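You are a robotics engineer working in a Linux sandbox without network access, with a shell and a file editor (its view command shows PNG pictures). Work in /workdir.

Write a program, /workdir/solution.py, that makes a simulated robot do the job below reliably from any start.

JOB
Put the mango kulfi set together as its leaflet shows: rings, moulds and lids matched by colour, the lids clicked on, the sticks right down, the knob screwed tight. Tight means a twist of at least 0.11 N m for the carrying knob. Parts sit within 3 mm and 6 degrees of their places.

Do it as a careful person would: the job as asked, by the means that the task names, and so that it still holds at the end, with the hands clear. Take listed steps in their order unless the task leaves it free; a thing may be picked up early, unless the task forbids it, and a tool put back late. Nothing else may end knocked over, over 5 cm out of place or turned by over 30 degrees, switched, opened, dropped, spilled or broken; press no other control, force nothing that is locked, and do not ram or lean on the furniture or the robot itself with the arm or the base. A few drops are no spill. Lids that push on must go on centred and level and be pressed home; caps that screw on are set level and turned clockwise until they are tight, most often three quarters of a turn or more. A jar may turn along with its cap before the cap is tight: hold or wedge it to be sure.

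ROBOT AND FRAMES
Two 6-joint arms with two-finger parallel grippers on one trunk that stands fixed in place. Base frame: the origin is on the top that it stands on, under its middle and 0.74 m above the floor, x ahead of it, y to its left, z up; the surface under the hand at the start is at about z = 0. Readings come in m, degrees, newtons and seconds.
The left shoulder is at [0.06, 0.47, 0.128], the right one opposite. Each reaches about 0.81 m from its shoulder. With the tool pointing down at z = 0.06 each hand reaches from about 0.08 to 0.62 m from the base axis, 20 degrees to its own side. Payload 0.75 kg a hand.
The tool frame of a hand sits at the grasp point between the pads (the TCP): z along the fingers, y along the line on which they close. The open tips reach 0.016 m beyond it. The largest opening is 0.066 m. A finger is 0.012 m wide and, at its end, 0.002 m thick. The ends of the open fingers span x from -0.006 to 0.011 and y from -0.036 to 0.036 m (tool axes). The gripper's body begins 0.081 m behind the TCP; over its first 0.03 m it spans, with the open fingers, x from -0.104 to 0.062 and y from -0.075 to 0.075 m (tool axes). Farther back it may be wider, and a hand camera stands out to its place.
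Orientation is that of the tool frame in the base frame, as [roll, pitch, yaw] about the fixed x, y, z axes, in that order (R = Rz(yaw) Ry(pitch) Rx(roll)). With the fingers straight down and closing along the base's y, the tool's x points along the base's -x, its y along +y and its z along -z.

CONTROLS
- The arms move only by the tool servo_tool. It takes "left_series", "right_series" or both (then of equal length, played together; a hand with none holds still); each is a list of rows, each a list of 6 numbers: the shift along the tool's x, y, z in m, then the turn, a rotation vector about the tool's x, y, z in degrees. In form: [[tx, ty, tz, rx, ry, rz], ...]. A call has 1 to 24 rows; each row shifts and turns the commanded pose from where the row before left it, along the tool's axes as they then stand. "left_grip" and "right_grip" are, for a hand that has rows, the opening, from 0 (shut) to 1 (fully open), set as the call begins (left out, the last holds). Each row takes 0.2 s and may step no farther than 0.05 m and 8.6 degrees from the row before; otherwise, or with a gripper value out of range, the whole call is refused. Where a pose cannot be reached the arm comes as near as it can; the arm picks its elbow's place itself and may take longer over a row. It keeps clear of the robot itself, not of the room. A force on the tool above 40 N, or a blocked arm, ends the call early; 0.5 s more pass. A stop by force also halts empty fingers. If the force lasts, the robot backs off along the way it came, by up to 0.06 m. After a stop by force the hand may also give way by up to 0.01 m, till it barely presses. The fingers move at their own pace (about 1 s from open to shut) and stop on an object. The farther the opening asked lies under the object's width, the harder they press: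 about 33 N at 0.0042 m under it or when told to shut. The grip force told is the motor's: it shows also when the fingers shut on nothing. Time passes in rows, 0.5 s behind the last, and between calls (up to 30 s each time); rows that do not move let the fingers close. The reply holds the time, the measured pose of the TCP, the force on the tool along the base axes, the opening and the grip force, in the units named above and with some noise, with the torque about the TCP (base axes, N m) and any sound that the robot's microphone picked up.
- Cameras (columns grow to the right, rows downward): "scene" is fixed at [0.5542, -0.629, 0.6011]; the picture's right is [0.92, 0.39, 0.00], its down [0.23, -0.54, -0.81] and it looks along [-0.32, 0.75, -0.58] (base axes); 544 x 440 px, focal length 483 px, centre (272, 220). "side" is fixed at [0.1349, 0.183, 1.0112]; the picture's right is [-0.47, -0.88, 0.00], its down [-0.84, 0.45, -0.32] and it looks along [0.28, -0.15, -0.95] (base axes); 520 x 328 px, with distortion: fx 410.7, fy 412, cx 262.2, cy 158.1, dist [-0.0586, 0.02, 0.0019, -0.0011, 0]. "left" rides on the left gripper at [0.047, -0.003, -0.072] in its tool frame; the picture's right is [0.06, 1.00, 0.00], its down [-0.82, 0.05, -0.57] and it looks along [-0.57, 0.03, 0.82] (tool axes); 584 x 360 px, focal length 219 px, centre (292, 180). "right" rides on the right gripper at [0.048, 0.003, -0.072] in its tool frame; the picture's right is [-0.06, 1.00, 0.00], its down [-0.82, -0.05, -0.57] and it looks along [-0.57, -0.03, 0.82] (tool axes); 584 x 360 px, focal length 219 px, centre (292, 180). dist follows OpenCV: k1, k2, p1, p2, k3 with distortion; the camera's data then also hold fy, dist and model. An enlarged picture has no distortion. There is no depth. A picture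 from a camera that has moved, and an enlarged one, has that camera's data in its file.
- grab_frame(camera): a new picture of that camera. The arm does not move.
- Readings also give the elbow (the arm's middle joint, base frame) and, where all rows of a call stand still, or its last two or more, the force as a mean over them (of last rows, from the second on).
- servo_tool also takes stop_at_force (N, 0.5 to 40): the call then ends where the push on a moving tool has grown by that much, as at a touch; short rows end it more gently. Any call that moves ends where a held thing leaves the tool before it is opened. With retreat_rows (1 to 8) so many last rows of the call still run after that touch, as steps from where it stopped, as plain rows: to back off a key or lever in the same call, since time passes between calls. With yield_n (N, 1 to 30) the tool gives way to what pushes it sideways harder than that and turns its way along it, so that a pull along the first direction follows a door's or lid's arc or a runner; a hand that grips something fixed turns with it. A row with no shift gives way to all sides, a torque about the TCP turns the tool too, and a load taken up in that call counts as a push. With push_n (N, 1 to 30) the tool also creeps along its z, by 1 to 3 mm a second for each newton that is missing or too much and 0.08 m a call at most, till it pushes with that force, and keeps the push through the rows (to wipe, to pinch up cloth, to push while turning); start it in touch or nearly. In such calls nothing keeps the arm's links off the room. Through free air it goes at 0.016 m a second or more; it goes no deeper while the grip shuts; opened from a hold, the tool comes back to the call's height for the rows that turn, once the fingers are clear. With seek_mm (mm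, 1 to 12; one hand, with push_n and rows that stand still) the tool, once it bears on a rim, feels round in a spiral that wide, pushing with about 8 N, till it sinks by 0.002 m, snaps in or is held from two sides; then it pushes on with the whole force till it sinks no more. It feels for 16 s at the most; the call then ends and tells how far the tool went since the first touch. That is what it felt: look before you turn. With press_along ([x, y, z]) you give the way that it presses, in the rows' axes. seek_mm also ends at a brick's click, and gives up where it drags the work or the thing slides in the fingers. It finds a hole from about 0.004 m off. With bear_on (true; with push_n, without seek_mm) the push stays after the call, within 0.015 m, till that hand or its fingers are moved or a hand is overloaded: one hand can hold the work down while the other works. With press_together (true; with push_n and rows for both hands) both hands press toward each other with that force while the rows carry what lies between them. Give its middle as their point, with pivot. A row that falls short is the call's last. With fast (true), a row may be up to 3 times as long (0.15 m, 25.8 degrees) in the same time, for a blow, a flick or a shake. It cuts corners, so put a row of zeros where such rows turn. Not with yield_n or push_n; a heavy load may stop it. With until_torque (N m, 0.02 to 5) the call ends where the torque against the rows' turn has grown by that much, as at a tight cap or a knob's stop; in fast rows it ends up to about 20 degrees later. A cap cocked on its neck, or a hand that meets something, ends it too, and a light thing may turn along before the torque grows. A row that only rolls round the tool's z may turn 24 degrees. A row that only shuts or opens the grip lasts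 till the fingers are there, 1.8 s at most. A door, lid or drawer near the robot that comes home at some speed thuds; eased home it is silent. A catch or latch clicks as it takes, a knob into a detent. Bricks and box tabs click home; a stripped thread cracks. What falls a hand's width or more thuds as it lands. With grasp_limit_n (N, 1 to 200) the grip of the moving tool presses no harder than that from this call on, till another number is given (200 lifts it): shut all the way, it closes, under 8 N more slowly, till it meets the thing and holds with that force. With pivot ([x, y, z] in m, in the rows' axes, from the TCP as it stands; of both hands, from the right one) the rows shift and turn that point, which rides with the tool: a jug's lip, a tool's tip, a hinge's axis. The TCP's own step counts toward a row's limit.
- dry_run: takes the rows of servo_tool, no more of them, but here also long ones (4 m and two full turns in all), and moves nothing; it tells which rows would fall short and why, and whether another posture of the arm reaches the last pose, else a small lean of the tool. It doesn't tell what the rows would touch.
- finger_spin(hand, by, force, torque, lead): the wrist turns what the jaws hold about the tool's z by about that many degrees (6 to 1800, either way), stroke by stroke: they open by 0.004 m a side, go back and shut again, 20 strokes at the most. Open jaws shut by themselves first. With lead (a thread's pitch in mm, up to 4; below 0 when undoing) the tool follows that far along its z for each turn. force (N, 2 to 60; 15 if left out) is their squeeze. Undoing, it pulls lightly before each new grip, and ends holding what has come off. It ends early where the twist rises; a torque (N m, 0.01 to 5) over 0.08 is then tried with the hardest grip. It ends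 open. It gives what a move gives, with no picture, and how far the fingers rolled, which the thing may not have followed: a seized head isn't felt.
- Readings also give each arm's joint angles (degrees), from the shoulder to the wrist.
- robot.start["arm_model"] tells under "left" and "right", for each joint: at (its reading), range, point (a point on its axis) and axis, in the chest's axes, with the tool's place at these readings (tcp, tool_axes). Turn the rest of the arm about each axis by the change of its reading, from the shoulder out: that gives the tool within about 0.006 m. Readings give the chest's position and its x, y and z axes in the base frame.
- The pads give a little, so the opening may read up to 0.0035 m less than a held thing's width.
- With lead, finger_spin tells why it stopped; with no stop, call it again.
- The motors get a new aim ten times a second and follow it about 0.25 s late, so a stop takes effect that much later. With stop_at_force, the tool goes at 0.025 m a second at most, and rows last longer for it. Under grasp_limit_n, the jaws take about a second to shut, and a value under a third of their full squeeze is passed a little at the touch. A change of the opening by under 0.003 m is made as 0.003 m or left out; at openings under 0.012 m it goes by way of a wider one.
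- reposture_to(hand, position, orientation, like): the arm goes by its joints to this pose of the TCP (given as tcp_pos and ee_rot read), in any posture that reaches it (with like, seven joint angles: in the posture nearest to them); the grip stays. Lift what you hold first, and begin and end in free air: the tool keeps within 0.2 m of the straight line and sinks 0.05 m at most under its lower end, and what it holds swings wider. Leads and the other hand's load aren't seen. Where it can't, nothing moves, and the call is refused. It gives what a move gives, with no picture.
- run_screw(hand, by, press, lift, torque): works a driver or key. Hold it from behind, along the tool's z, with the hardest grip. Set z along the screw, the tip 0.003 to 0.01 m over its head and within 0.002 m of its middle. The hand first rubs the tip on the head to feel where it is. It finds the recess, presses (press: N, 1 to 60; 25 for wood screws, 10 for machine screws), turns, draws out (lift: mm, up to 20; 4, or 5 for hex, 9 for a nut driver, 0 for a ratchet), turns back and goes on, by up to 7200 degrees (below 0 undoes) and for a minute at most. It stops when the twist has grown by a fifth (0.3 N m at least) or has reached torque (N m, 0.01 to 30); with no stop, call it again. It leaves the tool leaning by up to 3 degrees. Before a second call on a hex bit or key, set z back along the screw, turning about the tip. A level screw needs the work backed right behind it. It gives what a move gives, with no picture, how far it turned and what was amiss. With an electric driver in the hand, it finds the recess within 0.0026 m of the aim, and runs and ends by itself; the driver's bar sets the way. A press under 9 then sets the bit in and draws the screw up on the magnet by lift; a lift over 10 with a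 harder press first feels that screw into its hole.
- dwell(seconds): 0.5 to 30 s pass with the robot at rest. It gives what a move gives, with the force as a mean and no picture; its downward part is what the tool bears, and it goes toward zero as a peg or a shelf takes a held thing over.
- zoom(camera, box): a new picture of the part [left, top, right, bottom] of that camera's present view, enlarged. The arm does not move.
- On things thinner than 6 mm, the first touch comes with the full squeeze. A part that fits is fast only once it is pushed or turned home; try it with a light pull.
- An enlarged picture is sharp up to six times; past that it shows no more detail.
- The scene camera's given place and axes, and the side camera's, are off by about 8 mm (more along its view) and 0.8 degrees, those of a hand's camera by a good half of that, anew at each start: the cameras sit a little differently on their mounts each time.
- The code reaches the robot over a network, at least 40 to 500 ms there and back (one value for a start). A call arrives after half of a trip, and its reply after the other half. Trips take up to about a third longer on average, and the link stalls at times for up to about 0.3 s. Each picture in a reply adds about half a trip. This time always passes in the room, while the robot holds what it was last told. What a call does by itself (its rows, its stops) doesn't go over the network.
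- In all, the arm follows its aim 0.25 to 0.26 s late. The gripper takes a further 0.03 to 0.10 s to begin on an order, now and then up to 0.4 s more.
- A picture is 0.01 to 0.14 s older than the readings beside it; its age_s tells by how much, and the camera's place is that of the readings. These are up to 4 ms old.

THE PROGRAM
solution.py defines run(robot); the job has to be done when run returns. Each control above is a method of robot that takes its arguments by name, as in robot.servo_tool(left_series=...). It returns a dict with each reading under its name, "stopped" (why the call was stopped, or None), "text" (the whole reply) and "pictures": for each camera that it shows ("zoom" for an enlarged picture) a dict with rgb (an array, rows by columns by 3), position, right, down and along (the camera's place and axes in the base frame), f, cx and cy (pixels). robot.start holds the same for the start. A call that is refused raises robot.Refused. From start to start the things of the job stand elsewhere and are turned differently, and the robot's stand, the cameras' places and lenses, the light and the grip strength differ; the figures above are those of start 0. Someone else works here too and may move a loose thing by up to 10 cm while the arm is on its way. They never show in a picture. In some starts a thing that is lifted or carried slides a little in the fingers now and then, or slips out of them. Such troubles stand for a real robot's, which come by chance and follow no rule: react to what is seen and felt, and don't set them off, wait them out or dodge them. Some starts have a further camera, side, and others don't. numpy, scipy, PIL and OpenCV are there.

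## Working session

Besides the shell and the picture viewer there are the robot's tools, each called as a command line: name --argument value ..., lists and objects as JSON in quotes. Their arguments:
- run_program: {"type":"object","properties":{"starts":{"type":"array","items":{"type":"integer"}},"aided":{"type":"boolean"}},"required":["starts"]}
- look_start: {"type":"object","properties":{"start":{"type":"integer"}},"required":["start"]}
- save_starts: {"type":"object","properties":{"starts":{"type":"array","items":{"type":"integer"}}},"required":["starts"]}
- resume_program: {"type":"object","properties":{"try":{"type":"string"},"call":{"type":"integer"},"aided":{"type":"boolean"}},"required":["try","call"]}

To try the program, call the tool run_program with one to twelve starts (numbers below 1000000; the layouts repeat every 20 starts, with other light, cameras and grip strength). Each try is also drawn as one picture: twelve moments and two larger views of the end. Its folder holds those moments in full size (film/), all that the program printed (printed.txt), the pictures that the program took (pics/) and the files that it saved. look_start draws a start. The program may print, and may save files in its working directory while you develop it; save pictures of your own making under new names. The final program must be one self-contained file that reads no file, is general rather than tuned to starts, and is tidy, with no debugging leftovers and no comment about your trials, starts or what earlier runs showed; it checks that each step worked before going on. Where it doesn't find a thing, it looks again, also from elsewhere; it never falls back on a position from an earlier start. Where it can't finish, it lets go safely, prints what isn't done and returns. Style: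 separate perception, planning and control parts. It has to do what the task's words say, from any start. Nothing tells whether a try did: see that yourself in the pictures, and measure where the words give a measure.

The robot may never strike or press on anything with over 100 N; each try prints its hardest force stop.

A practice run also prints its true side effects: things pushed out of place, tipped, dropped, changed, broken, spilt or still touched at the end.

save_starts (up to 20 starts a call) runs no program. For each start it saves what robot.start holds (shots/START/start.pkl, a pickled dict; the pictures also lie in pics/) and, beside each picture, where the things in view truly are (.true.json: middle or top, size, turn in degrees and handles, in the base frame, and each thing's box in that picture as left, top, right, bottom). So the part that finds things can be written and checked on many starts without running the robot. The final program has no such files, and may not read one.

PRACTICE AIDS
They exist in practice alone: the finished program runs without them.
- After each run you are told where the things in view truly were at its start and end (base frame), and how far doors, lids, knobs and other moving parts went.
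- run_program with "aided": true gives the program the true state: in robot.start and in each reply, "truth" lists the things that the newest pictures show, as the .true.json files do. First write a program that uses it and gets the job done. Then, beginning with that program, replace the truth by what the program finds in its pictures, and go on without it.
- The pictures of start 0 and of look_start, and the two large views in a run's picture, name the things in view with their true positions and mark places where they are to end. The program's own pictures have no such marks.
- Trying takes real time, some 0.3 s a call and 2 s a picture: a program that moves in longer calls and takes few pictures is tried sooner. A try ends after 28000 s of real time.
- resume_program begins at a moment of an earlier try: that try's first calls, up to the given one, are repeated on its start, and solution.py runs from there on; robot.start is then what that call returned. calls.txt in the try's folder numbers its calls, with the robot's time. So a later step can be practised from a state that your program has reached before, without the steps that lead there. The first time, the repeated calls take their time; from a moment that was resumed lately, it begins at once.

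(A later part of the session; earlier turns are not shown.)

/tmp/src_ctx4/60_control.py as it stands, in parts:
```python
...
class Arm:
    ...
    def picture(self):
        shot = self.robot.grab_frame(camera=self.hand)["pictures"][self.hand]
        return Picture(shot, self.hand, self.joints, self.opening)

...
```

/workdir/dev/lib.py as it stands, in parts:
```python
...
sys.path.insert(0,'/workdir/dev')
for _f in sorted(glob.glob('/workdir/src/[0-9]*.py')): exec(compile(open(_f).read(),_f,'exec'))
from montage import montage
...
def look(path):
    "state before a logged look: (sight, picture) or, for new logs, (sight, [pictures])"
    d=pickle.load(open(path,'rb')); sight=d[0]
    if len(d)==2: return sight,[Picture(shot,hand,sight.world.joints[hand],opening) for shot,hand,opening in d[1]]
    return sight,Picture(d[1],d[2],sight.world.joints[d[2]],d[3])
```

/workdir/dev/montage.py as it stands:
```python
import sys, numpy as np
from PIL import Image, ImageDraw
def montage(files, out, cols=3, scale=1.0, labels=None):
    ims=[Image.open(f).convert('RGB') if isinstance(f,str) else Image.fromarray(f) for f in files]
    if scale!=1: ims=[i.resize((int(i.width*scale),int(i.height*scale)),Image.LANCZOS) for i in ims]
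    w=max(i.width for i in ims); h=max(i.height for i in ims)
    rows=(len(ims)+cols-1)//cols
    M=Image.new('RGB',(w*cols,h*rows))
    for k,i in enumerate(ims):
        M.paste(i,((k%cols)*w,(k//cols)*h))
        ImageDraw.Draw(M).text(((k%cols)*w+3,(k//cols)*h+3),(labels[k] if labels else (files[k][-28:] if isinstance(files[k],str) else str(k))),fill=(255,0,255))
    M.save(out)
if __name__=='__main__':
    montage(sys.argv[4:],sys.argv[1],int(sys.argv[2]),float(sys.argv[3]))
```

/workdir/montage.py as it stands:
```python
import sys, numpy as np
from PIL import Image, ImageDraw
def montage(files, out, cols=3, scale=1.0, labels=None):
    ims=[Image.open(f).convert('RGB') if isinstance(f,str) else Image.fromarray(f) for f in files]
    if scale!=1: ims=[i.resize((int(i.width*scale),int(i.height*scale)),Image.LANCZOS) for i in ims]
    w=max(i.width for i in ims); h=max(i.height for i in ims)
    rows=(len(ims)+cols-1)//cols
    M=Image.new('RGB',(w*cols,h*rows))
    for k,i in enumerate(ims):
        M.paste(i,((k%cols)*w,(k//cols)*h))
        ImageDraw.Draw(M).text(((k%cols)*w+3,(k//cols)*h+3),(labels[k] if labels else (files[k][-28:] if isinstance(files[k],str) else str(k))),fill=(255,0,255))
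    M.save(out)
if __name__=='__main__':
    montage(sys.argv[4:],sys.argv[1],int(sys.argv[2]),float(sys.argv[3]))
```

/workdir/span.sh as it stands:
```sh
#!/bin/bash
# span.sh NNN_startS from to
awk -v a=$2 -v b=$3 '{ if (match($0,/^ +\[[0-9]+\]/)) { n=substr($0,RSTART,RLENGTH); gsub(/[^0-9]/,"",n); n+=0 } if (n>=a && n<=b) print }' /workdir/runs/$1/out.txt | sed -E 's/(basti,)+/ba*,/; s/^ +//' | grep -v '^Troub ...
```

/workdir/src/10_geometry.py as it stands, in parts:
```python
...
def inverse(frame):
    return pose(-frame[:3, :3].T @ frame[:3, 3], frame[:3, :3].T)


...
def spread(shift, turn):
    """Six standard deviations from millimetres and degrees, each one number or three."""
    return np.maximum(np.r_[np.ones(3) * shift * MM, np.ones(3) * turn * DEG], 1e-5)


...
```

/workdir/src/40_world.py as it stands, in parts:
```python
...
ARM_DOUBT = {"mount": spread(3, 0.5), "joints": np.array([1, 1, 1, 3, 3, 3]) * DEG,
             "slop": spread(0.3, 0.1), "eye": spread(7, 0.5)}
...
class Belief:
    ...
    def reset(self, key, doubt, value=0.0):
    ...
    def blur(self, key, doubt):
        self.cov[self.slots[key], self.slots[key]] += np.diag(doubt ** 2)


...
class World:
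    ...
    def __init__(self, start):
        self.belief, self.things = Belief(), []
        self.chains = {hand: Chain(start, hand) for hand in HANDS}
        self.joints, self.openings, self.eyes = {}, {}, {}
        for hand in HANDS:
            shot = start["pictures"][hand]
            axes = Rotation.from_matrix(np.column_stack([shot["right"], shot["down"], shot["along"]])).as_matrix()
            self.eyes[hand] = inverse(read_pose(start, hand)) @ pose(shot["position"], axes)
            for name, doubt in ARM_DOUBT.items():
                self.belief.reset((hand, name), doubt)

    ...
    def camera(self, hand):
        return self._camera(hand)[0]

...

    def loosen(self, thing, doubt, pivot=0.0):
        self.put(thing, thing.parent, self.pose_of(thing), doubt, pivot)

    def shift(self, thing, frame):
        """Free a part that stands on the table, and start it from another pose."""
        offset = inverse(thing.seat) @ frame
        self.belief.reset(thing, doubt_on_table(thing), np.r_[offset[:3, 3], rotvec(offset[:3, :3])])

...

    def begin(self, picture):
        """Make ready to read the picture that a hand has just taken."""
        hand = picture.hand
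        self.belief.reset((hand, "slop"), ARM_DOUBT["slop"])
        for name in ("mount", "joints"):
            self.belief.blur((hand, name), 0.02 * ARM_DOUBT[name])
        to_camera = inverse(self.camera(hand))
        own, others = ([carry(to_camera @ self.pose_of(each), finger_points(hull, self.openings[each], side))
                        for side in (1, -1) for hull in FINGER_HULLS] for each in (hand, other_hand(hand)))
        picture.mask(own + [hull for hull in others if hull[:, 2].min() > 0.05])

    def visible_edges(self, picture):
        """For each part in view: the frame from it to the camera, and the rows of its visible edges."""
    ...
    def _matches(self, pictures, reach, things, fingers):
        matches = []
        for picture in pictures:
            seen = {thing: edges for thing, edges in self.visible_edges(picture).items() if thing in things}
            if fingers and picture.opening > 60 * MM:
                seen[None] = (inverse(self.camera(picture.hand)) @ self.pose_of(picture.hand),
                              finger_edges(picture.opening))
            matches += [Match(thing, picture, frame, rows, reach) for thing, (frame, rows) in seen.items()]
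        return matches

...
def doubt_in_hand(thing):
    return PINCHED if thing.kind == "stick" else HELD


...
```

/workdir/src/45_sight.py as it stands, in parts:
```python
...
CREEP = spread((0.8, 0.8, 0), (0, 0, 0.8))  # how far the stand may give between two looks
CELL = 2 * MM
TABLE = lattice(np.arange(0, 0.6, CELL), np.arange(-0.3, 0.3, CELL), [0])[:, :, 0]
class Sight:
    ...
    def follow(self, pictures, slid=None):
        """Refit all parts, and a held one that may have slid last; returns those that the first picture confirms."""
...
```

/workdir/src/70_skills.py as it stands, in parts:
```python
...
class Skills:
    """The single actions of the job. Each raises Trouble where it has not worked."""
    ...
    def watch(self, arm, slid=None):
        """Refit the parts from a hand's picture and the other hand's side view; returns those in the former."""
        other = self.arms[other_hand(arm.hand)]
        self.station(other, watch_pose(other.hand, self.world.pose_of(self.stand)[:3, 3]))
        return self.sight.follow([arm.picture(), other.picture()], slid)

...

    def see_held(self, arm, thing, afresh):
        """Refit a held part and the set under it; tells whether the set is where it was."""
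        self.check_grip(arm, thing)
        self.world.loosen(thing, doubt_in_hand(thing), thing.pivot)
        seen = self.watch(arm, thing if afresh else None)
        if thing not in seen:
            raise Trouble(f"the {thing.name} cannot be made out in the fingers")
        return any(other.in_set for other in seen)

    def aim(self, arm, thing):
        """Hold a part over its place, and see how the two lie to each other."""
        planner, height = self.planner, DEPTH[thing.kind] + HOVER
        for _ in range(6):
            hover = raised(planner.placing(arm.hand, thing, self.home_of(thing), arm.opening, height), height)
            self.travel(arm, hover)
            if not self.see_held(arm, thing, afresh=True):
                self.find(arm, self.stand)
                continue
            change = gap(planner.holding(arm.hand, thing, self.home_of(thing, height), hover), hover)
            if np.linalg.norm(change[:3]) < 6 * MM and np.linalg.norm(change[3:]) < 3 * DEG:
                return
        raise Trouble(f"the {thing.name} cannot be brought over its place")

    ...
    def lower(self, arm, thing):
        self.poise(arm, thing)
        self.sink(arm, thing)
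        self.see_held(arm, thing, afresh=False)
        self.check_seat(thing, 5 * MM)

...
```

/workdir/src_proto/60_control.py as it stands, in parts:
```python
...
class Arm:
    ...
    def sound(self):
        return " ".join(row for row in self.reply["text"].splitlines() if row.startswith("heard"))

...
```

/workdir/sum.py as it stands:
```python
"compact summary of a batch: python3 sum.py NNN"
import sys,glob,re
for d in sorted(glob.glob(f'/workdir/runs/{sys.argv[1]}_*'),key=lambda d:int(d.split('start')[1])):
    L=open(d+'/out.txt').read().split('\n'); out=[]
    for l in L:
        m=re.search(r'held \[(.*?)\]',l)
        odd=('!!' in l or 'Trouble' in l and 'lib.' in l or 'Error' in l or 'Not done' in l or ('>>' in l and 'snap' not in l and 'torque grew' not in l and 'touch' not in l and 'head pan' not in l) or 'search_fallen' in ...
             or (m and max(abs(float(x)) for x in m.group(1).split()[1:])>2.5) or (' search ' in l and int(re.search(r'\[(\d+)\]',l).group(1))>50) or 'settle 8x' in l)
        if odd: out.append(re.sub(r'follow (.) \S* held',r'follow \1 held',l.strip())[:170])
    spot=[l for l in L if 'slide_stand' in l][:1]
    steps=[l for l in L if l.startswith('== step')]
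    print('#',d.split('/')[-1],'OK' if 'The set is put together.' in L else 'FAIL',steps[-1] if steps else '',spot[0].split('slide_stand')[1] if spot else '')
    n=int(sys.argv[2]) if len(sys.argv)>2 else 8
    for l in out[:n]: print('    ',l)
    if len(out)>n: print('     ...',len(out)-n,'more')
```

View /workdir/view/m.png

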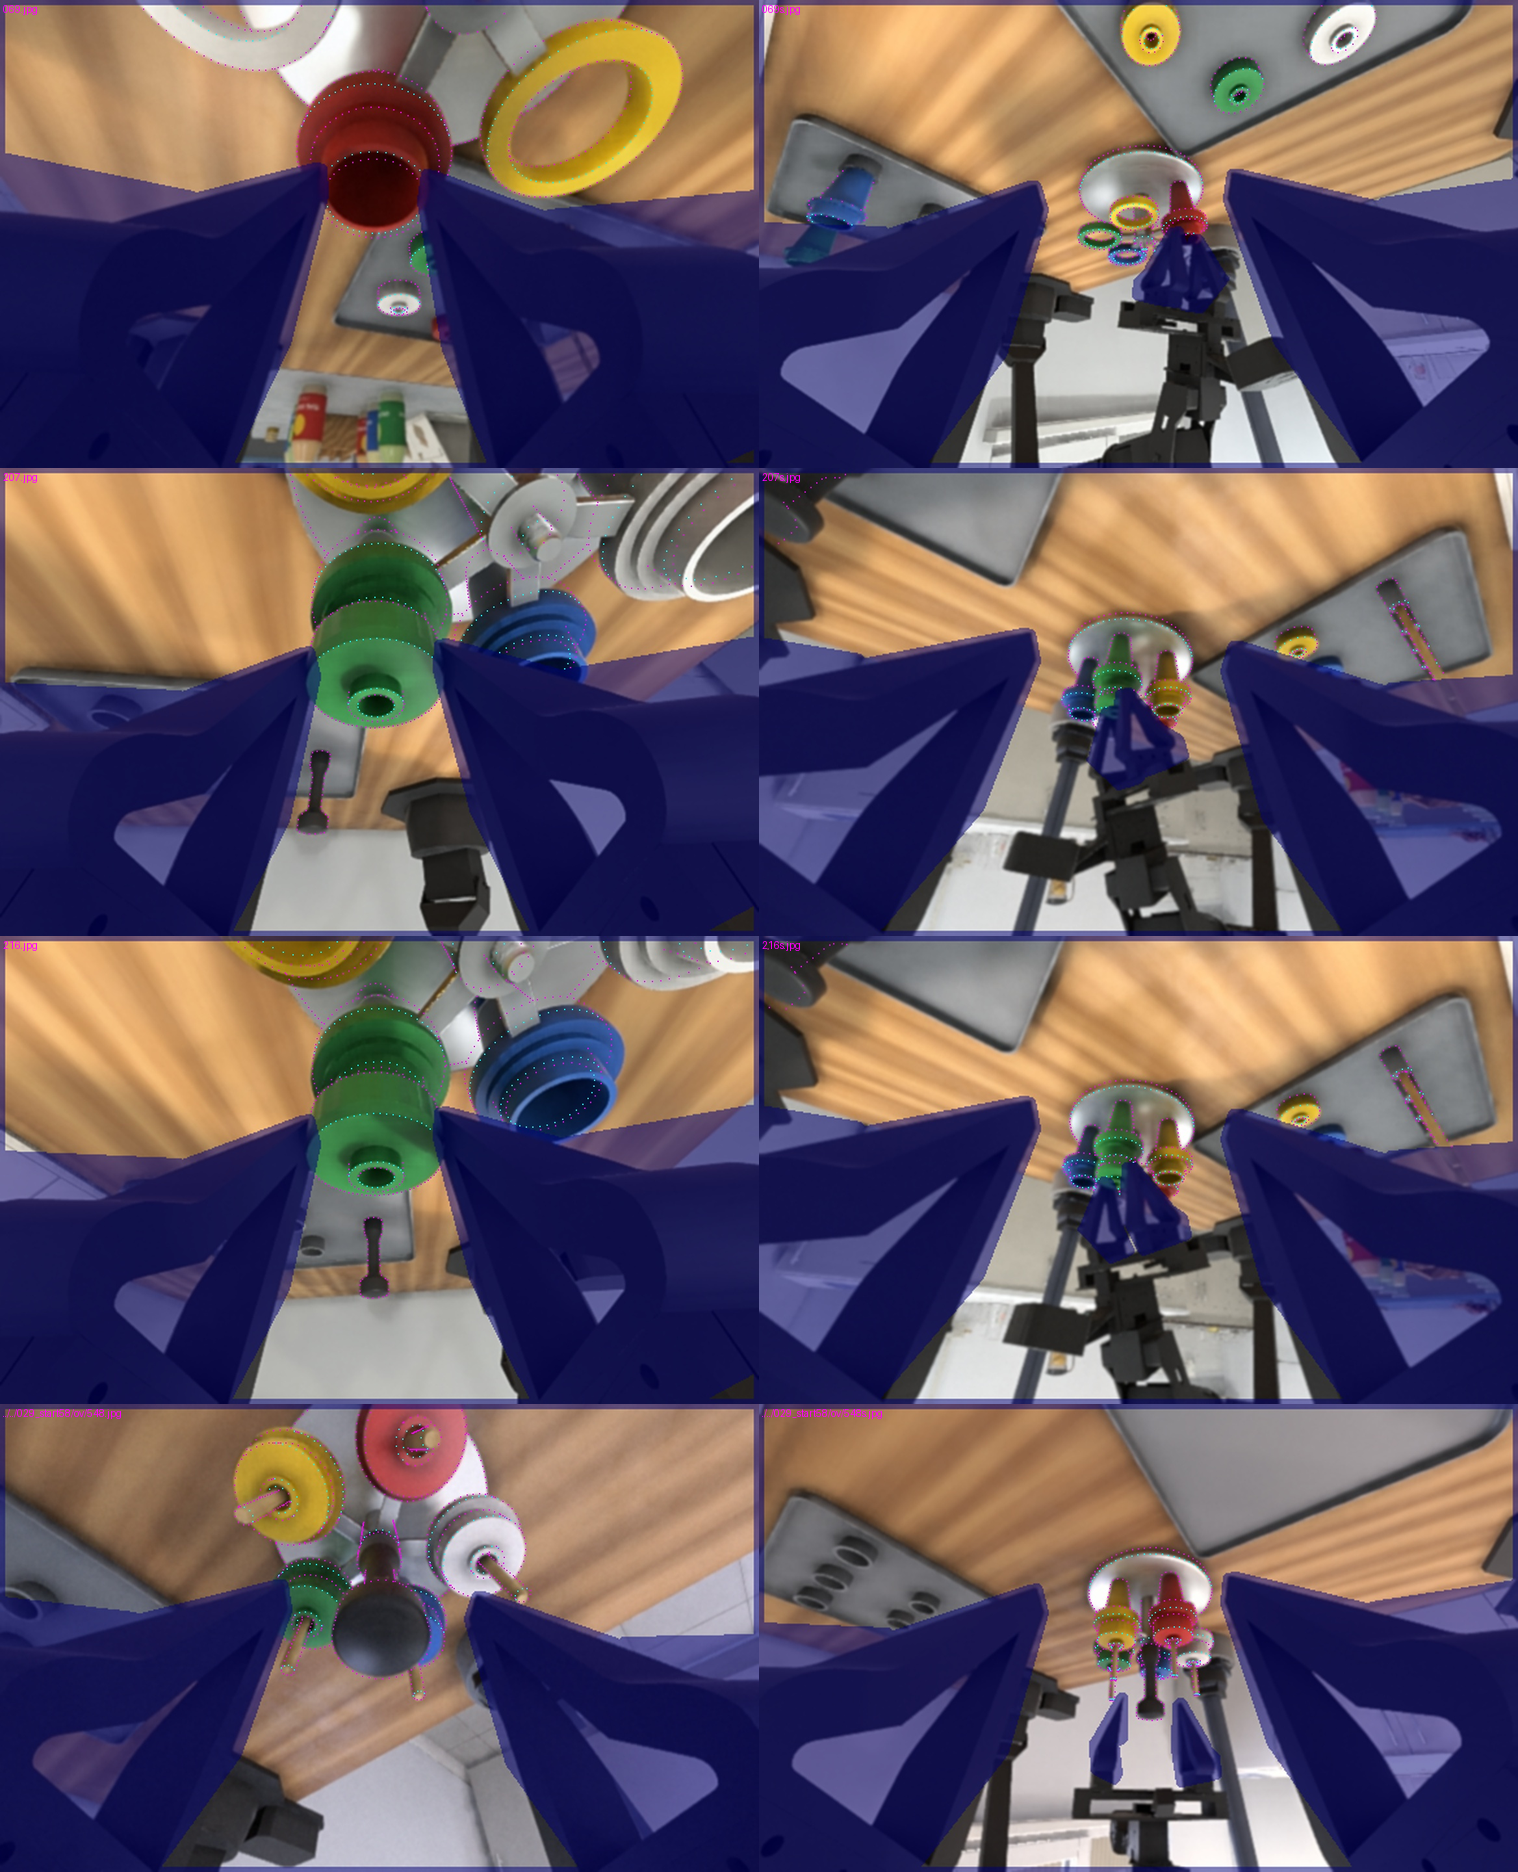

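```bash
cd /workdir; cat > /tmp/e4.py <<'E'
def sub(f,a,b,n=1):
    p='/workdir/src/'+f; s=open(p).read(); assert s.count(a)==n,(f,a,s.count(a)); open(p,'w').write(s.replace(a,b))
def between(f,a,b,new):
    p='/workdir/src/'+f; s=open(p).read(); i=s.index(a); j=s.index(b,i); open(p,'w').write(s[:i]+new+s[j:])
W='40_world.py'
between(W,'    def begin(self','        to_camera = inverse(self.camera(hand))','''    def begin(self, picture, slop=ARM_DOUBT["slop"]):
        """Make ready to read the picture that a hand has just taken; after a move its pose has a new error."""
        hand = picture.hand
        if np.array_equal(picture.joints, self.last_look.get(hand)):
            self.belief.blur((hand, "slop"), ARM_DOUBT["slop"])
        else:
            self.belief.reset((hand, "slop"), slop)
            for name in ("mount", "joints"):
                self.belief.blur((hand, name), 0.02 * ARM_DOUBT[name])
        self.last_look[hand] = picture.joints
''')
sub(W,"self.joints, self.openings, self.eyes = {}, {}, {}","self.joints, self.openings, self.eyes, self.last_look = {}, {}, {}, {}")
S='45_sight.py'
sub(S,'''        for picture in pictures:
            world.begin(picture)
''','''        for picture, slop in zip(pictures, (ARM_DOUBT["slop"], WATCHING)):
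            world.begin(picture, slop)
''')
sub(S,'CELL = 2','WATCHING = spread(3, 0.7)  # how far off the hand may be that gives a side view\nCELL = 2')
K='70_skills.py'
sub(K,"def see_held(self, arm, thing, afresh):","def see_held(self, arm, thing):")
sub(K,"self.watch(arm, thing if afresh else None)","self.watch(arm, thing)")
sub(K,", afresh=True","")
sub(K,", afresh=False","",3)
sub(K,'''        self.world.loosen(thing, doubt_in_hand(thing), thing.pivot)
''','')
between(W,'    def loosen','    def shift','')
E
python3 /tmp/e4.py; grep -n loosen src/*; cat > /tmp/t.py <<'E'
import sys,glob; sys.path.insert(0,'/workdir/dev')
from lib import *
np.set_printoptions(precision=1,suppress=True,linewidth=170,floatmode='fixed')
for run in sorted(glob.glob('/workdir/runs/029_*')):
    done=set()
    for f in sorted(glob.glob(run+'/ov/*s.jpg')):
        sight,pics=look(f[:-5]+'.pkl'); w=sight.world; w.last_look={}; h=pics[1].hand
        if h in done: continue
        done.add(h); t=[t for t in w.things if t.parent==pics[0].hand]
        sight.follow(pics,t[0] if t else None); print(f[-25:],h,w.belief[h,'slop']*np.r_[[1e3]*3,[1/DEG]*3],[(m.thing.kind,round(m.support,2)) for m in w._matches(pics[1:],2,[sight.stand]+t,False)])
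E
python3 /tmp/t.py
```

```text
s/029_start50/ov/061s.jpg right [ 0.2 -1.5  1.2 -0.1 -0.1  0.2] [('stand', np.float64(0.92)), ('mould', np.float64(0.88))]
s/029_start50/ov/207s.jpg left [ 1.7  0.3  1.1  0.1 -0.0 -0.4] [('stand', np.float64(0.78)), ('lid', np.float64(0.5))]
s/029_start55/ov/062s.jpg right [-0.0 -0.0  0.2 -0.2 -0.0 -0.0] [('stand', np.float64(0.91)), ('mould', np.float64(0.93))]
s/029_start55/ov/181s.jpg left [ 0.5 -0.8  0.4  0.0 -0.1 -0.2] [('stand', np.float64(0.77)), ('lid', np.float64(0.91))]
s/029_start57/ov/062s.jpg right [ 0.4  0.1  1.2 -0.3  0.0 -0.0] [('stand', np.float64(0.91)), ('mould', np.float64(0.91))]
s/029_start57/ov/185s.jpg left [ 0.4 -1.4 -0.6  0.2  0.1 -0.1] [('stand', np.float64(0.85))]
s/029_start58/ov/061s.jpg right [ 0.6 -0.2  0.9 -0.3 -0.1  0.1] [('stand', np.float64(0.88)), ('mould', np.float64(0.84))]
s/029_start58/ov/187s.jpg left [ 0.6 -1.0  0.8 -0.1  0.0 -0.2] [('stand', np.float64(0.77))]
```

```bash
cd /workdir; cat > /tmp/e5.py <<'E'
def sub(f,a,b,n=1):
    p='/workdir/src/'+f; s=open(p).read(); assert s.count(a)==n,(f,a,s.count(a)); open(p,'w').write(s.replace(a,b))
W='40_world.py'
sub(W,'''        matches = []
        for picture in pictures:
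            seen = {thing: edges for thing, edges in self.visible_edges(picture).items() if thing in things}
''','''        """A second picture is a side view from afar, which is read only for the set and what is held."""
        matches = []
        for picture in pictures:
            seen = {thing: edges for thing, edges in self.visible_edges(picture).items()
                    if thing in things and (picture is pictures[0] or thing.in_set or thing.parent in HANDS)}
''')
sub('45_sight.py','spread(3, 0.7)','spread(2, 0.5)')
E
python3 /tmp/e5.py
```

```text
(no output)
```

run_program --starts '[50,59,60,61,62,63]'

```text
start 50: the program ran to its end; ended at 1048 s after 618 calls; force stops 0; side effects: none; picture: runs/030_start50/film.png
truly, at the start (base frame, m): kulfi stand middle [0.385, 0.063, 0.047], turned -16.0 degrees; red kulfi mould middle [0.447, 0.314, 0.045], turned -89.0 degrees; yellow kulfi mould middle [0.356, 0.353, 0.045], turned -89.0 degrees; green kulfi mould middle [0.446, 0.394, 0.045], turned -89.0 degrees; blue kulfi mould middle [0.448, 0.234, 0.045], turned -89.0 degrees; white kulfi mould middle [0.358, 0.273, 0.045], turned -89.0 degrees; bamboo stick middle [0.456, -0.106, 0.069], turned -93.0 degrees; bamboo stick middle [0.454, -0.151, 0.069], turned -93.0 degrees; bamboo stick middle [0.451, -0.196, 0.069], turned -93.0 degrees; bamboo stick middle [0.449, -0.241, 0.069], turned -93.0 degrees; bamboo stick middle [0.446, -0.286, 0.069], turned -93.0 degrees; red mould lid middle [0.352, -0.271, 0.015], turned -93.0 degrees; yellow mould lid middle [0.361, -0.111, 0.015], turned -93.0 degrees; green mould lid middle [0.274, -0.147, 0.015], turned -93.0 degrees; blue mould lid middle [0.356, -0.191, 0.015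], turned -93.0 degrees; white mould lid middle [0.269, -0.227, 0.015], turned -93.0 degrees
truly, at the end (base frame, m): kulfi stand middle [0.191, 0.016, 0.047], turned -13.0 degrees; red kulfi mould middle [0.179, -0.038, 0.055], turned -143.0 degrees; yellow kulfi mould middle [0.24, -0.012, 0.055], turned -137.0 degrees; green kulfi mould middle [0.233, 0.054, 0.055], turned -151.0 degrees; blue kulfi mould middle [0.171, 0.067, 0.055], turned -130.0 degrees; white kulfi mould middle [0.136, 0.011, 0.055], turned -131.0 degrees; bamboo stick middle [0.233, 0.054, 0.083], turned -11.0 degrees; bamboo stick middle [0.171, 0.067, 0.083], turned -5.0 degrees; bamboo stick middle [0.24, -0.013, 0.083], turned -12.0 degrees; bamboo stick middle [0.137, 0.011, 0.083], turned 17.0 degrees; bamboo stick middle [0.18, -0.038, 0.083], turned -9.0 degrees; red mould lid middle [0.179, -0.038, 0.095], turned -23.0 degrees; yellow mould lid middle [0.24, -0.012, 0.095], turned -104.0 degrees; green mould lid middle [0.233, 0.054, 0.095], turned -76.0 degrees; blue mould lid middle [0.171, 0.067, 0.095], turned -144.0 degrees; white mould lid middle [0.136, 0.011, 0.095], turned -93.0 degrees

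start 59: the program ran to its end; ended at 1143 s after 638 calls; force stops 0; side effects: none; picture: runs/030_start59/film.png
truly, at the start (base frame, m): kulfi stand middle [0.323, 0.06, 0.047], turned -72.0 degrees; red kulfi mould middle [0.447, 0.32, 0.045], turned -92.0 degrees; yellow kulfi mould middle [0.358, 0.363, 0.045], turned -92.0 degrees; green kulfi mould middle [0.449, 0.4, 0.045], turned -92.0 degrees; blue kulfi mould middle [0.444, 0.24, 0.045], turned -92.0 degrees; white kulfi mould middle [0.355, 0.283, 0.045], turned -92.0 degrees; bamboo stick middle [0.455, -0.11, 0.069], turned -90.0 degrees; bamboo stick middle [0.455, -0.155, 0.069], turned -90.0 degrees; bamboo stick middle [0.455, -0.2, 0.069], turned -90.0 degrees; bamboo stick middle [0.455, -0.245, 0.069], turned -90.0 degrees; bamboo stick middle [0.455, -0.29, 0.069], turned -90.0 degrees; red mould lid middle [0.36, -0.28, 0.015], turned -90.0 degrees; yellow mould lid middle [0.36, -0.12, 0.015], turned -90.0 degrees; green mould lid middle [0.275, -0.16, 0.015], turned -90.0 degrees; blue mould lid middle [0.36, -0.2, 0.015], turned -90.0 degrees; white mould lid middle [0.275, -0.24, 0.015], turned -90.0 degrees
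truly, at the end (base frame, m): kulfi stand middle [0.181, 0.015, 0.047], turned -76.0 degrees; red kulfi mould middle [0.127, 0.002, 0.055], turned -158.0 degrees; yellow kulfi mould middle [0.177, -0.04, 0.055], turned -152.0 degrees; green kulfi mould middle [0.233, -0.006, 0.055], turned -150.0 degrees; blue kulfi mould middle [0.218, 0.058, 0.055], turned -131.0 degrees; white kulfi mould middle [0.151, 0.062, 0.055], turned -137.0 degrees; bamboo stick middle [0.218, 0.058, 0.083], turned -9.0 degrees; bamboo stick middle [0.152, 0.061, 0.083], turned -3.0 degrees; bamboo stick middle [0.234, -0.006, 0.083], turned 1.0 degrees; bamboo stick middle [0.128, 0.001, 0.083], turned -3.0 degrees; bamboo stick middle [0.176, -0.04, 0.083], turned -11.0 degrees; red mould lid middle [0.127, 0.002, 0.095], turned 16.0 degrees; yellow mould lid middle [0.177, -0.04, 0.095], turned -24.0 degrees; green mould lid middle [0.233, -0.006, 0.095], turned -78.0 degrees; blue mould lid middle [0.218, 0.058, 0.095], turned -119.0 degrees; white mould lid middle [0.151, 0.062, 0.095], turned -100.0 degrees

start 60: the program ran to its end; ended at 1083 s after 652 calls; force stops 0; side effects: none; picture: runs/030_start60/film.png
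truly, at the start (base frame, m): kulfi stand middle [0.371, 0.075, 0.047], turned 80.0 degrees; red kulfi mould middle [0.449, 0.324, 0.045], turned -89.0 degrees; yellow kulfi mould middle [0.359, 0.363, 0.045], turned -89.0 degrees; green kulfi mould middle [0.448, 0.404, 0.045], turned -89.0 degrees; blue kulfi mould middle [0.45, 0.244, 0.045], turned -89.0 degrees; white kulfi mould middle [0.36, 0.283, 0.045], turned -89.0 degrees; bamboo stick middle [0.433, -0.113, 0.069], turned -97.0 degrees; bamboo stick middle [0.428, -0.157, 0.069], turned -97.0 degrees; bamboo stick middle [0.422, -0.202, 0.069], turned -97.0 degrees; bamboo stick middle [0.416, -0.247, 0.069], turned -97.0 degrees; bamboo stick middle [0.411, -0.291, 0.069], turned -97.0 degrees; red mould lid middle [0.318, -0.269, 0.015], turned -97.0 degrees; yellow mould lid middle [0.338, -0.111, 0.015], turned -97.0 degrees; green mould lid middle [0.249, -0.14, 0.015], turned -97.0 degrees; blue mould lid middle [0.328, -0.19, 0.015], turned -97.0 degrees; white mould lid middle [0.239, -0.219, 0.015], turned -97.0 degrees
truly, at the end (base frame, m): kulfi stand middle [0.164, 0.033, 0.047], turned 84.0 degrees; red kulfi mould middle [0.221, 0.028, 0.055], turned -140.0 degrees; yellow kulfi mould middle [0.188, 0.085, 0.055], turned -142.0 degrees; green kulfi mould middle [0.122, 0.07, 0.055], turned -163.0 degrees; blue kulfi mould middle [0.117, 0.005, 0.055], turned -141.0 degrees; bamboo stick middle [0.187, 0.085, 0.083], turned 9.0 degrees; bamboo stick middle [0.122, 0.07, 0.083], turned 2.0 degrees; bamboo stick middle [0.222, 0.028, 0.083], turned -12.0 degrees; bamboo stick middle [0.118, 0.005, 0.083], turned -1.0 degrees; bamboo stick middle [0.177, -0.021, 0.083], turned -5.0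 degrees; red mould lid middle [0.221, 0.028, 0.095], turned -112.0 degrees; yellow mould lid middle [0.188, 0.085, 0.095], turned -103.0 degrees; green mould lid middle [0.122, 0.07, 0.095], turned -106.0 degrees; blue mould lid middle [0.117, 0.005, 0.095], turned 45.0 degrees; white mould lid middle [0.176, -0.021, 0.095], turned -77.0 degrees; carrying knob middle [0.164, 0.033, 0.126], turned -145.0 degrees

start 61: the program ran to its end; ended at 1235 s after 668 calls; force stops 0; side effects: none; picture: runs/030_start61/film.png
truly, at the start (base frame, m): kulfi stand middle [0.404, 0.071, 0.047], turned 165.0 degrees; red kulfi mould middle [0.453, 0.324, 0.045], turned -91.0 degrees; yellow kulfi mould middle [0.363, 0.365, 0.045], turned -91.0 degrees; green kulfi mould middle [0.454, 0.404, 0.045], turned -91.0 degrees; blue kulfi mould middle [0.452, 0.244, 0.045], turned -91.0 degrees; white kulfi mould middle [0.362, 0.285, 0.045], turned -91.0 degrees; bamboo stick middle [0.405, -0.111, 0.069], turned -80.0 degrees; bamboo stick middle [0.413, -0.156, 0.069], turned -80.0 degrees; bamboo stick middle [0.421, -0.2, 0.069], turned -80.0 degrees; bamboo stick middle [0.429, -0.244, 0.069], turned -80.0 degrees; bamboo stick middle [0.437, -0.288, 0.069], turned -80.0 degrees; red mould lid middle [0.342, -0.295, 0.015], turned -80.0 degrees; yellow mould lid middle [0.313, -0.138, 0.015], turned -80.0 degrees; green mould lid middle [0.237, -0.193, 0.015], turned -80.0 degrees; blue mould lid middle [0.327, -0.217, 0.015], turned -80.0 degrees; white mould lid middle [0.251, -0.271, 0.015], turned -80.0 degrees
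truly, at the end (base frame, m): kulfi stand middle [0.19, 0.018, 0.047], turned -176.0 degrees; red kulfi mould middle [0.187, 0.073, 0.055], turned -150.0 degrees; yellow kulfi mould middle [0.135, 0.031, 0.055], turned -149.0 degrees; green kulfi mould middle [0.16, -0.03, 0.055], turned -160.0 degrees; blue kulfi mould middle [0.226, -0.024, 0.055], turned -130.0 degrees; white kulfi mould middle [0.242, 0.039, 0.055], turned -127.0 degrees; bamboo stick middle [0.187, 0.074, 0.083], turned 6.0 degrees; bamboo stick middle [0.242, 0.039, 0.083], turned -13.0 degrees; bamboo stick middle [0.135, 0.032, 0.083], turned -6.0 degrees; bamboo stick middle [0.225, -0.024, 0.083], turned -1.0 degrees; bamboo stick middle [0.16, -0.029, 0.083], turned -8.0 degrees; red mould lid middle [0.187, 0.073, 0.095], turned -37.0 degrees; yellow mould lid middle [0.135, 0.031, 0.095], turned -31.0 degrees; green mould lid middle [0.16, -0.03, 0.095], turned -77.0 degrees; blue mould lid middle [0.226, -0.024, 0.095], turned -38.0 degrees; white mould lid middle [0.242, 0.039, 0.095], turned -26.0 degrees

start 62: the program ran to its end; ended at 1376 s after 668 calls; force stops 0; side effects: none; picture: runs/030_start62/film.png
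truly, at the start (base frame, m): kulfi stand middle [0.398, 0.06, 0.047], turned 72.0 degrees; red kulfi mould middle [0.426, 0.311, 0.045], turned -92.0 degrees; yellow kulfi mould middle [0.337, 0.354, 0.045], turned -92.0 degrees; green kulfi mould middle [0.429, 0.391, 0.045], turned -92.0 degrees; blue kulfi mould middle [0.423, 0.231, 0.045], turned -92.0 degrees; white kulfi mould middle [0.335, 0.274, 0.045], turned -92.0 degrees; bamboo stick middle [0.444, -0.101, 0.069], turned -89.0 degrees; bamboo stick middle [0.445, -0.146, 0.069], turned -89.0 degrees; bamboo stick middle [0.446, -0.191, 0.069], turned -89.0 degrees; bamboo stick middle [0.447, -0.236, 0.069], turned -89.0 degrees; bamboo stick middle [0.448, -0.281, 0.069], turned -89.0 degrees; red mould lid middle [0.353, -0.273, 0.015], turned -89.0 degrees; yellow mould lid middle [0.349, -0.113, 0.015], turned -89.0 degrees; green mould lid middle [0.265, -0.155, 0.015], turned -89.0 degrees; blue mould lid middle [0.351, -0.193, 0.015], turned -89.0 degrees; white mould lid middle [0.267, -0.235, 0.015], turned -89.0 degrees
truly, at the end (base frame, m): kulfi stand middle [0.173, 0.016, 0.047], turned 85.0 degrees; red kulfi mould middle [0.228, 0.01, 0.055], turned -140.0 degrees; yellow kulfi mould middle [0.195, 0.066, 0.055], turned -140.0 degrees; green kulfi mould middle [0.132, 0.052, 0.055], turned -159.0 degrees; blue kulfi mould middle [0.125, -0.011, 0.055], turned -140.0 degrees; white kulfi mould middle [0.185, -0.039, 0.055], turned -138.0 degrees; bamboo stick middle [0.196, 0.065, 0.083], turned -9.0 degrees; bamboo stick middle [0.132, 0.053, 0.083], turned -2.0 degrees; bamboo stick middle [0.228, 0.011, 0.083], turned 2.0 degrees; bamboo stick middle [0.126, -0.012, 0.083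], turned -3.0 degrees; bamboo stick middle [0.185, -0.038, 0.083], turned -12.0 degrees; red mould lid middle [0.228, 0.01, 0.095], turned -40.0 degrees; yellow mould lid middle [0.195, 0.066, 0.095], turned -95.0 degrees; green mould lid middle [0.132, 0.052, 0.095], turned -80.0 degrees; blue mould lid middle [0.125, -0.011, 0.095], turned -49.0 degrees; white mould lid middle [0.185, -0.039, 0.095], turned -35.0 degrees

start 63: the program ran to its end; ended at 1127 s after 637 calls; force stops 0; side effects: none; picture: runs/030_start63/film.png
truly, at the start (base frame, m): kulfi stand middle [0.389, 0.072, 0.047], turned 125.0 degrees; red kulfi mould middle [0.45, 0.33, 0.045], turned -90.0 degrees; yellow kulfi mould middle [0.36, 0.37, 0.045], turned -90.0 degrees; green kulfi mould middle [0.45, 0.41, 0.045], turned -90.0 degrees; blue kulfi mould middle [0.45, 0.25, 0.045], turned -90.0 degrees; white kulfi mould middle [0.36, 0.29, 0.045], turned -90.0 degrees; bamboo stick middle [0.457, -0.108, 0.069], turned -89.0 degrees; bamboo stick middle [0.457, -0.153, 0.069], turned -89.0 degrees; bamboo stick middle [0.458, -0.198, 0.069], turned -89.0 degrees; bamboo stick middle [0.459, -0.243, 0.069], turned -89.0 degrees; bamboo stick middle [0.459, -0.288, 0.069], turned -89.0 degrees; red mould lid middle [0.364, -0.28, 0.015], turned -89.0 degrees; yellow mould lid middle [0.362, -0.12, 0.015], turned -89.0 degrees; green mould lid middle [0.277, -0.161, 0.015], turned -89.0 degrees; blue mould lid middle [0.363, -0.2, 0.015], turned -89.0 degrees; white mould lid middle [0.279, -0.241, 0.015], turned -89.0 degrees
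truly, at the end (base frame, m): kulfi stand middle [0.194, 0.016, 0.047], turned 115.0 degrees; red kulfi mould middle [0.245, 0.04, 0.055], turned -140.0 degrees; yellow kulfi mould middle [0.187, 0.07, 0.055], turned -148.0 degrees; green kulfi mould middle [0.14, 0.027, 0.055], turned -164.0 degrees; blue kulfi mould middle [0.166, -0.033, 0.055], turned -138.0 degrees; white kulfi mould middle [0.233, -0.026, 0.055], turned -130.0 degrees; bamboo stick middle [0.188, 0.071, 0.083], turned -7.0 degrees; bamboo stick middle [0.245, 0.04, 0.083], turned -15.0 degrees; bamboo stick middle [0.141, 0.027, 0.083], turned -5.0 degrees; bamboo stick middle [0.234, -0.026, 0.083], turned -17.0 degrees; bamboo stick middle [0.166, -0.032, 0.083], turned -9.0 degrees; red mould lid middle [0.245, 0.04, 0.095], turned -11.0 degrees; yellow mould lid middle [0.187, 0.07, 0.095], turned -140.0 degrees; green mould lid middle [0.14, 0.027, 0.095], turned -64.0 degrees; blue mould lid middle [0.166, -0.033, 0.095], turned -22.0 degrees; white mould lid middle [0.233, -0.026, 0.095], turned -83.0 degrees
```

```bash
cd /workdir; python3 sum.py 030 14; for r in runs/030_*; do echo -n "${r#runs/} "; grep -E "inspect black knob|stroke firm" $r/out.txt | sed -E 's/.*inspect black knob off ([-0-9.]+) z ([-0-9.]+) tilt.*/\2/; s/.*firm (.).* tight (.)[a-z]* roll ([-0-9]+).*/(\1\2\3)/' | tr '\n' ' '; echo; done
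```

```text
# 030_start50 OK == step 18 done at call 614, 259s  [189.9 16.0 0.0] 
     [217] search r
     [293] search r whlid
     [295] search r whlid
# 030_start59 OK == step 18 done at call 634, 296s  [177.9 14.0 -0.0] 
     [96] settle 8x [-1.5 -1.0 -0.2]->[0.3 0.6 -0.7]
# 030_start60 OK == step 18 done at call 648, 261s  [163.1 33.2 -0.0] 
     [216] >> stopped in row 4 (right hand): the force on the tool changed by as much as was asked; the commanded pose now lies on the row's line, as far along as the tool got
# 030_start61 OK == step 18 done at call 664, 296s  [193.8 16.9 -0.0] 
     [202] >> stopped in row 5 (right hand): the force on the tool changed by as much as was asked; the commanded pose now lies on the row's line, as far along as the tool got
     [205] !! lower: the red lid does not sit right
     [210] follow r held [1.4 0.0 -0.8 -0.3 3.1 0.1] 91/170
     [280] search r yelid
# 030_start62 OK == step 18 done at call 664, 305s  [177.4 14.2 -0.0] 
     [428] follow r held [3.0 -0.0 0.3 0.0 2.6 -0.0] 87/126
     [435] !! thread: the bamboo stick does not sit right
# 030_start63 OK == step 18 done at call 633, 284s  [192.5 16.2 -0.0] 
030_start50 6.6 6.1 (FF-149) 5.1 (FF-150) 3.9 (FF-150) 2.9 (FF-150) 1.8 (FF-150) 0.8 (FF-150) -0.3 (TF-150) -0.8 (TF61) -0.8 (TT145) 
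030_start59 6.7 6.6 (FF-150) 5.6 (TF-150) 4.4 (FF-150) 3.3 (FF-150) 2.3 (FF-150) 1.3 (FF-150) 0.3 (TF-150) -0.5 (TF48) -0.5 (TT142) 
030_start60 6.6 6.2 (FF-150) 5.2 (FF-150) 4.1 (FF-149) 3.0 (FF-150) 1.9 (FF-150) 0.9 (FF-150) -0.2 (TF-150) -1.0 (TF67) -0.6 (TT144) 
030_start61 6.7 6.3 (FF-150) 5.4 (FF-150) 4.3 (FF-150) 3.2 (FF-150) 2.2 (FF-150) 1.0 (FF-150) -0.1 (TF-150) -0.3 (TF86) -0.2 (TT145) 
030_start62 6.8 6.4 (FF-150) 5.3 (FF-150) 4.3 (FF-150) 3.3 (FF-150) 2.2 (FF-150) 1.1 (FF-150) 0.2 (TF-150) -0.5 (TF79) -0.4 (TT147) 
030_start63 7.0 6.6 (FF-149) 5.8 (FF-150) 4.8 (FF-149) 3.7 (FF-150) 2.7 (FF-149) 1.4 (FF-149) 0.4 (TF-149) -0.3 (TF65) -0.2 (TT147) 
```

```bash
cd /workdir; ./span.sh 030_start50 210 232; ./span.sh 030_start50 290 300; echo; ./span.sh 030_start61 192 218; echo; ./span.sh 030_start62 424 452;  echo; ./span.sh 030_start60 208 222; python3 ../workdir/montage.py view/m.png 2 0.65 runs/030_start50/ov/217.jpg runs/030_start50/ov/293.jpg runs/030_start61/ov/205.jpg runs/030_start61/ov/205s.jpg runs/030_start62/ov/435.jpg runs/030_start62/ov/435s.jpg
```

```text
[215] follow r blkno,blmou,grlid,ststa,yemou  
[215] inspect green lid off 0.7 z -0.6 tilt 0.5 
== step 8 done at call 215, 86s
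[217] search r   
[217] follow r ba*,blkno,bllid,grlid,grmou,ststa,yelid,yemou  
[221] settle 1x [-0.1 0.6 -1.3]->[0.2 -0.3 -0.1] 
[222] grip blue lid at [356.0 -191.0 4.0] open 43.9 head 88 tilt 18 clear 16 
[227] follow r bllid,blmou,grlid,grmou,remou,ststa,whmou,yelid,yemou held [0.7 -0.0 -0.1 -0.0 0.9 0.0] 94/188 
[227] see_held tip [1.2 -1.6 10.5] 
[229] settle 1x [-1.2 -0.0 -0.7]->[-0.1 -0.4 1.6] 
[231] press 8 F[-0.9 -1.4 9.2] z105.7 
[291] follow r blkno,bllid,blmou,grlid,remou,ststa,whmou,yelid,yemou  
[291] inspect yellow lid off 0.3 z 0.5 tilt 0.5 
== step 10 done at call 291, 62s
[293] search r whlid  
[293] follow r ba*,relid,whlid  
[295] search r whlid  
[295] follow r ba*,blkno,relid,whlid  
[297] follow r ba*,blkno,grlid,ststa,whlid,yelid  

[197] follow r blkno,relid,remou,ststa held [0.9 -0.1 -0.4 -0.0 0.7 0.0] 88/171 
[197] see_held tip [-1.9 -0.9 8.1] 
[201] settle 3x [-1.6 2.2 5.8]->[-0.9 -0.2 0.4] 
[202] >> stopped in row 5 (right hand): the force on the tool changed by as much as was asked; the commanded pose now lies on the row's line, as far a
[203] press 8 F[0.6 2.3 5.7] z114.3 
[205] follow r blkno,relid,ststa,whmou,yemou held [0.4 0.1 -0.3 -0.2 2.4 0.1] 85/171 
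[205] see_held tip [3.3 -2.6 0.4] 
[205] !! lower: the red lid does not sit right
[210] follow r blkno,relid,remou,ststa,whmou,yemou held [1.4 0.0 -0.8 -0.3 3.1 0.1] 91/170 
[210] see_held tip [-2.1 0.8 18.5] 
[213] follow r blkno,relid,remou,ststa,whmou,yemou held [-0.0 -0.0 0.1 0.0 -0.0 -0.0] 83/173 
[213] see_held tip [0.9 0.1 11.6] 
[215] settle 1x [0.2 -1.2 -4.2]->[0.8 0.3 -0.0] 
[217] press 8 F[-0.4 0.1 9.8] z105.2 

[426] settle 3x [-4.9 -0.7 2.6]->[-0.8 -0.8 1.2] 
[428] follow r ba*,blkno,grlid,ststa,yelid held [3.0 -0.0 0.3 0.0 2.6 -0.0] 87/126 
[428] see_held tip [-2.5 -1.2 1.3] 
[430] settle 1x [0.8 1.0 0.5]->[-0.2 -0.1 1.0] 
[432] follow r ba*,blkno,grlid,ststa,yelid held [0.4 0.1 0.4 -0.1 0.6 0.0] 86/125 
[432] see_held tip [-0.2 -0.7 2.7] 
[435] follow r ba*,blkno,grlid,ststa,yelid held [-3.2 0.2 0.5 -0.1 -1.8 0.1] 97/119 
[435] see_held tip [6.3 -0.9 -0.9] 
[435] !! thread: the bamboo stick does not sit right
[440] follow r ba*,blkno,grlid,ststa,yelid held [1.1 -0.1 0.4 -0.0 1.2 0.0] 95/125 
[440] see_held tip [-0.6 1.4 13.7] 
[443] follow r ba*,blkno,grlid,ststa,yelid held [-0.2 -0.0 0.4 0.0 0.0 -0.0] 96/124 
[443] see_held tip [0.7 0.2 2.6] 
[446] follow r ba*,blkno,grlid,ststa,yelid held [0.9 -0.1 -0.4 0.0 0.5 -0.0] 96/96 
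[446] see_held tip [-1.4 -0.1 -20.6] 
[448] press 8 F[-0.1 0.8 7.1] z138.0 
[448] thread bamboo stick off 1.6 z -0.8 tilt 0.3 F[-0.1 0.8 7.1] head 112 

[209] follow r blkno,grmou,remou,ststa,yelid  
[209] inspect yellow lid off 0.6 z 1.8 tilt 0.3 
[212] follow r blkno,grmou,remou,ststa,yelid  
[212] inspect yellow lid off 0.6 z 2.3 tilt 0.9 
[215] settle 1x [0.3 -0.4 2.0]->[0.7 -1.2 0.6] 
[216] >> stopped in row 4 (right hand): the force on the tool changed by as much as was asked; the commanded pose now lies on the row's line, as far a
[217] press 8 F[0.8 6.5 7.8] z119.1 
[218] press 15 F[-0.6 -2.4 7.6] z119.3 
[219] >> heard: snap
[219] press 22 F[0.5 1.2 15.7] z118.1 
```

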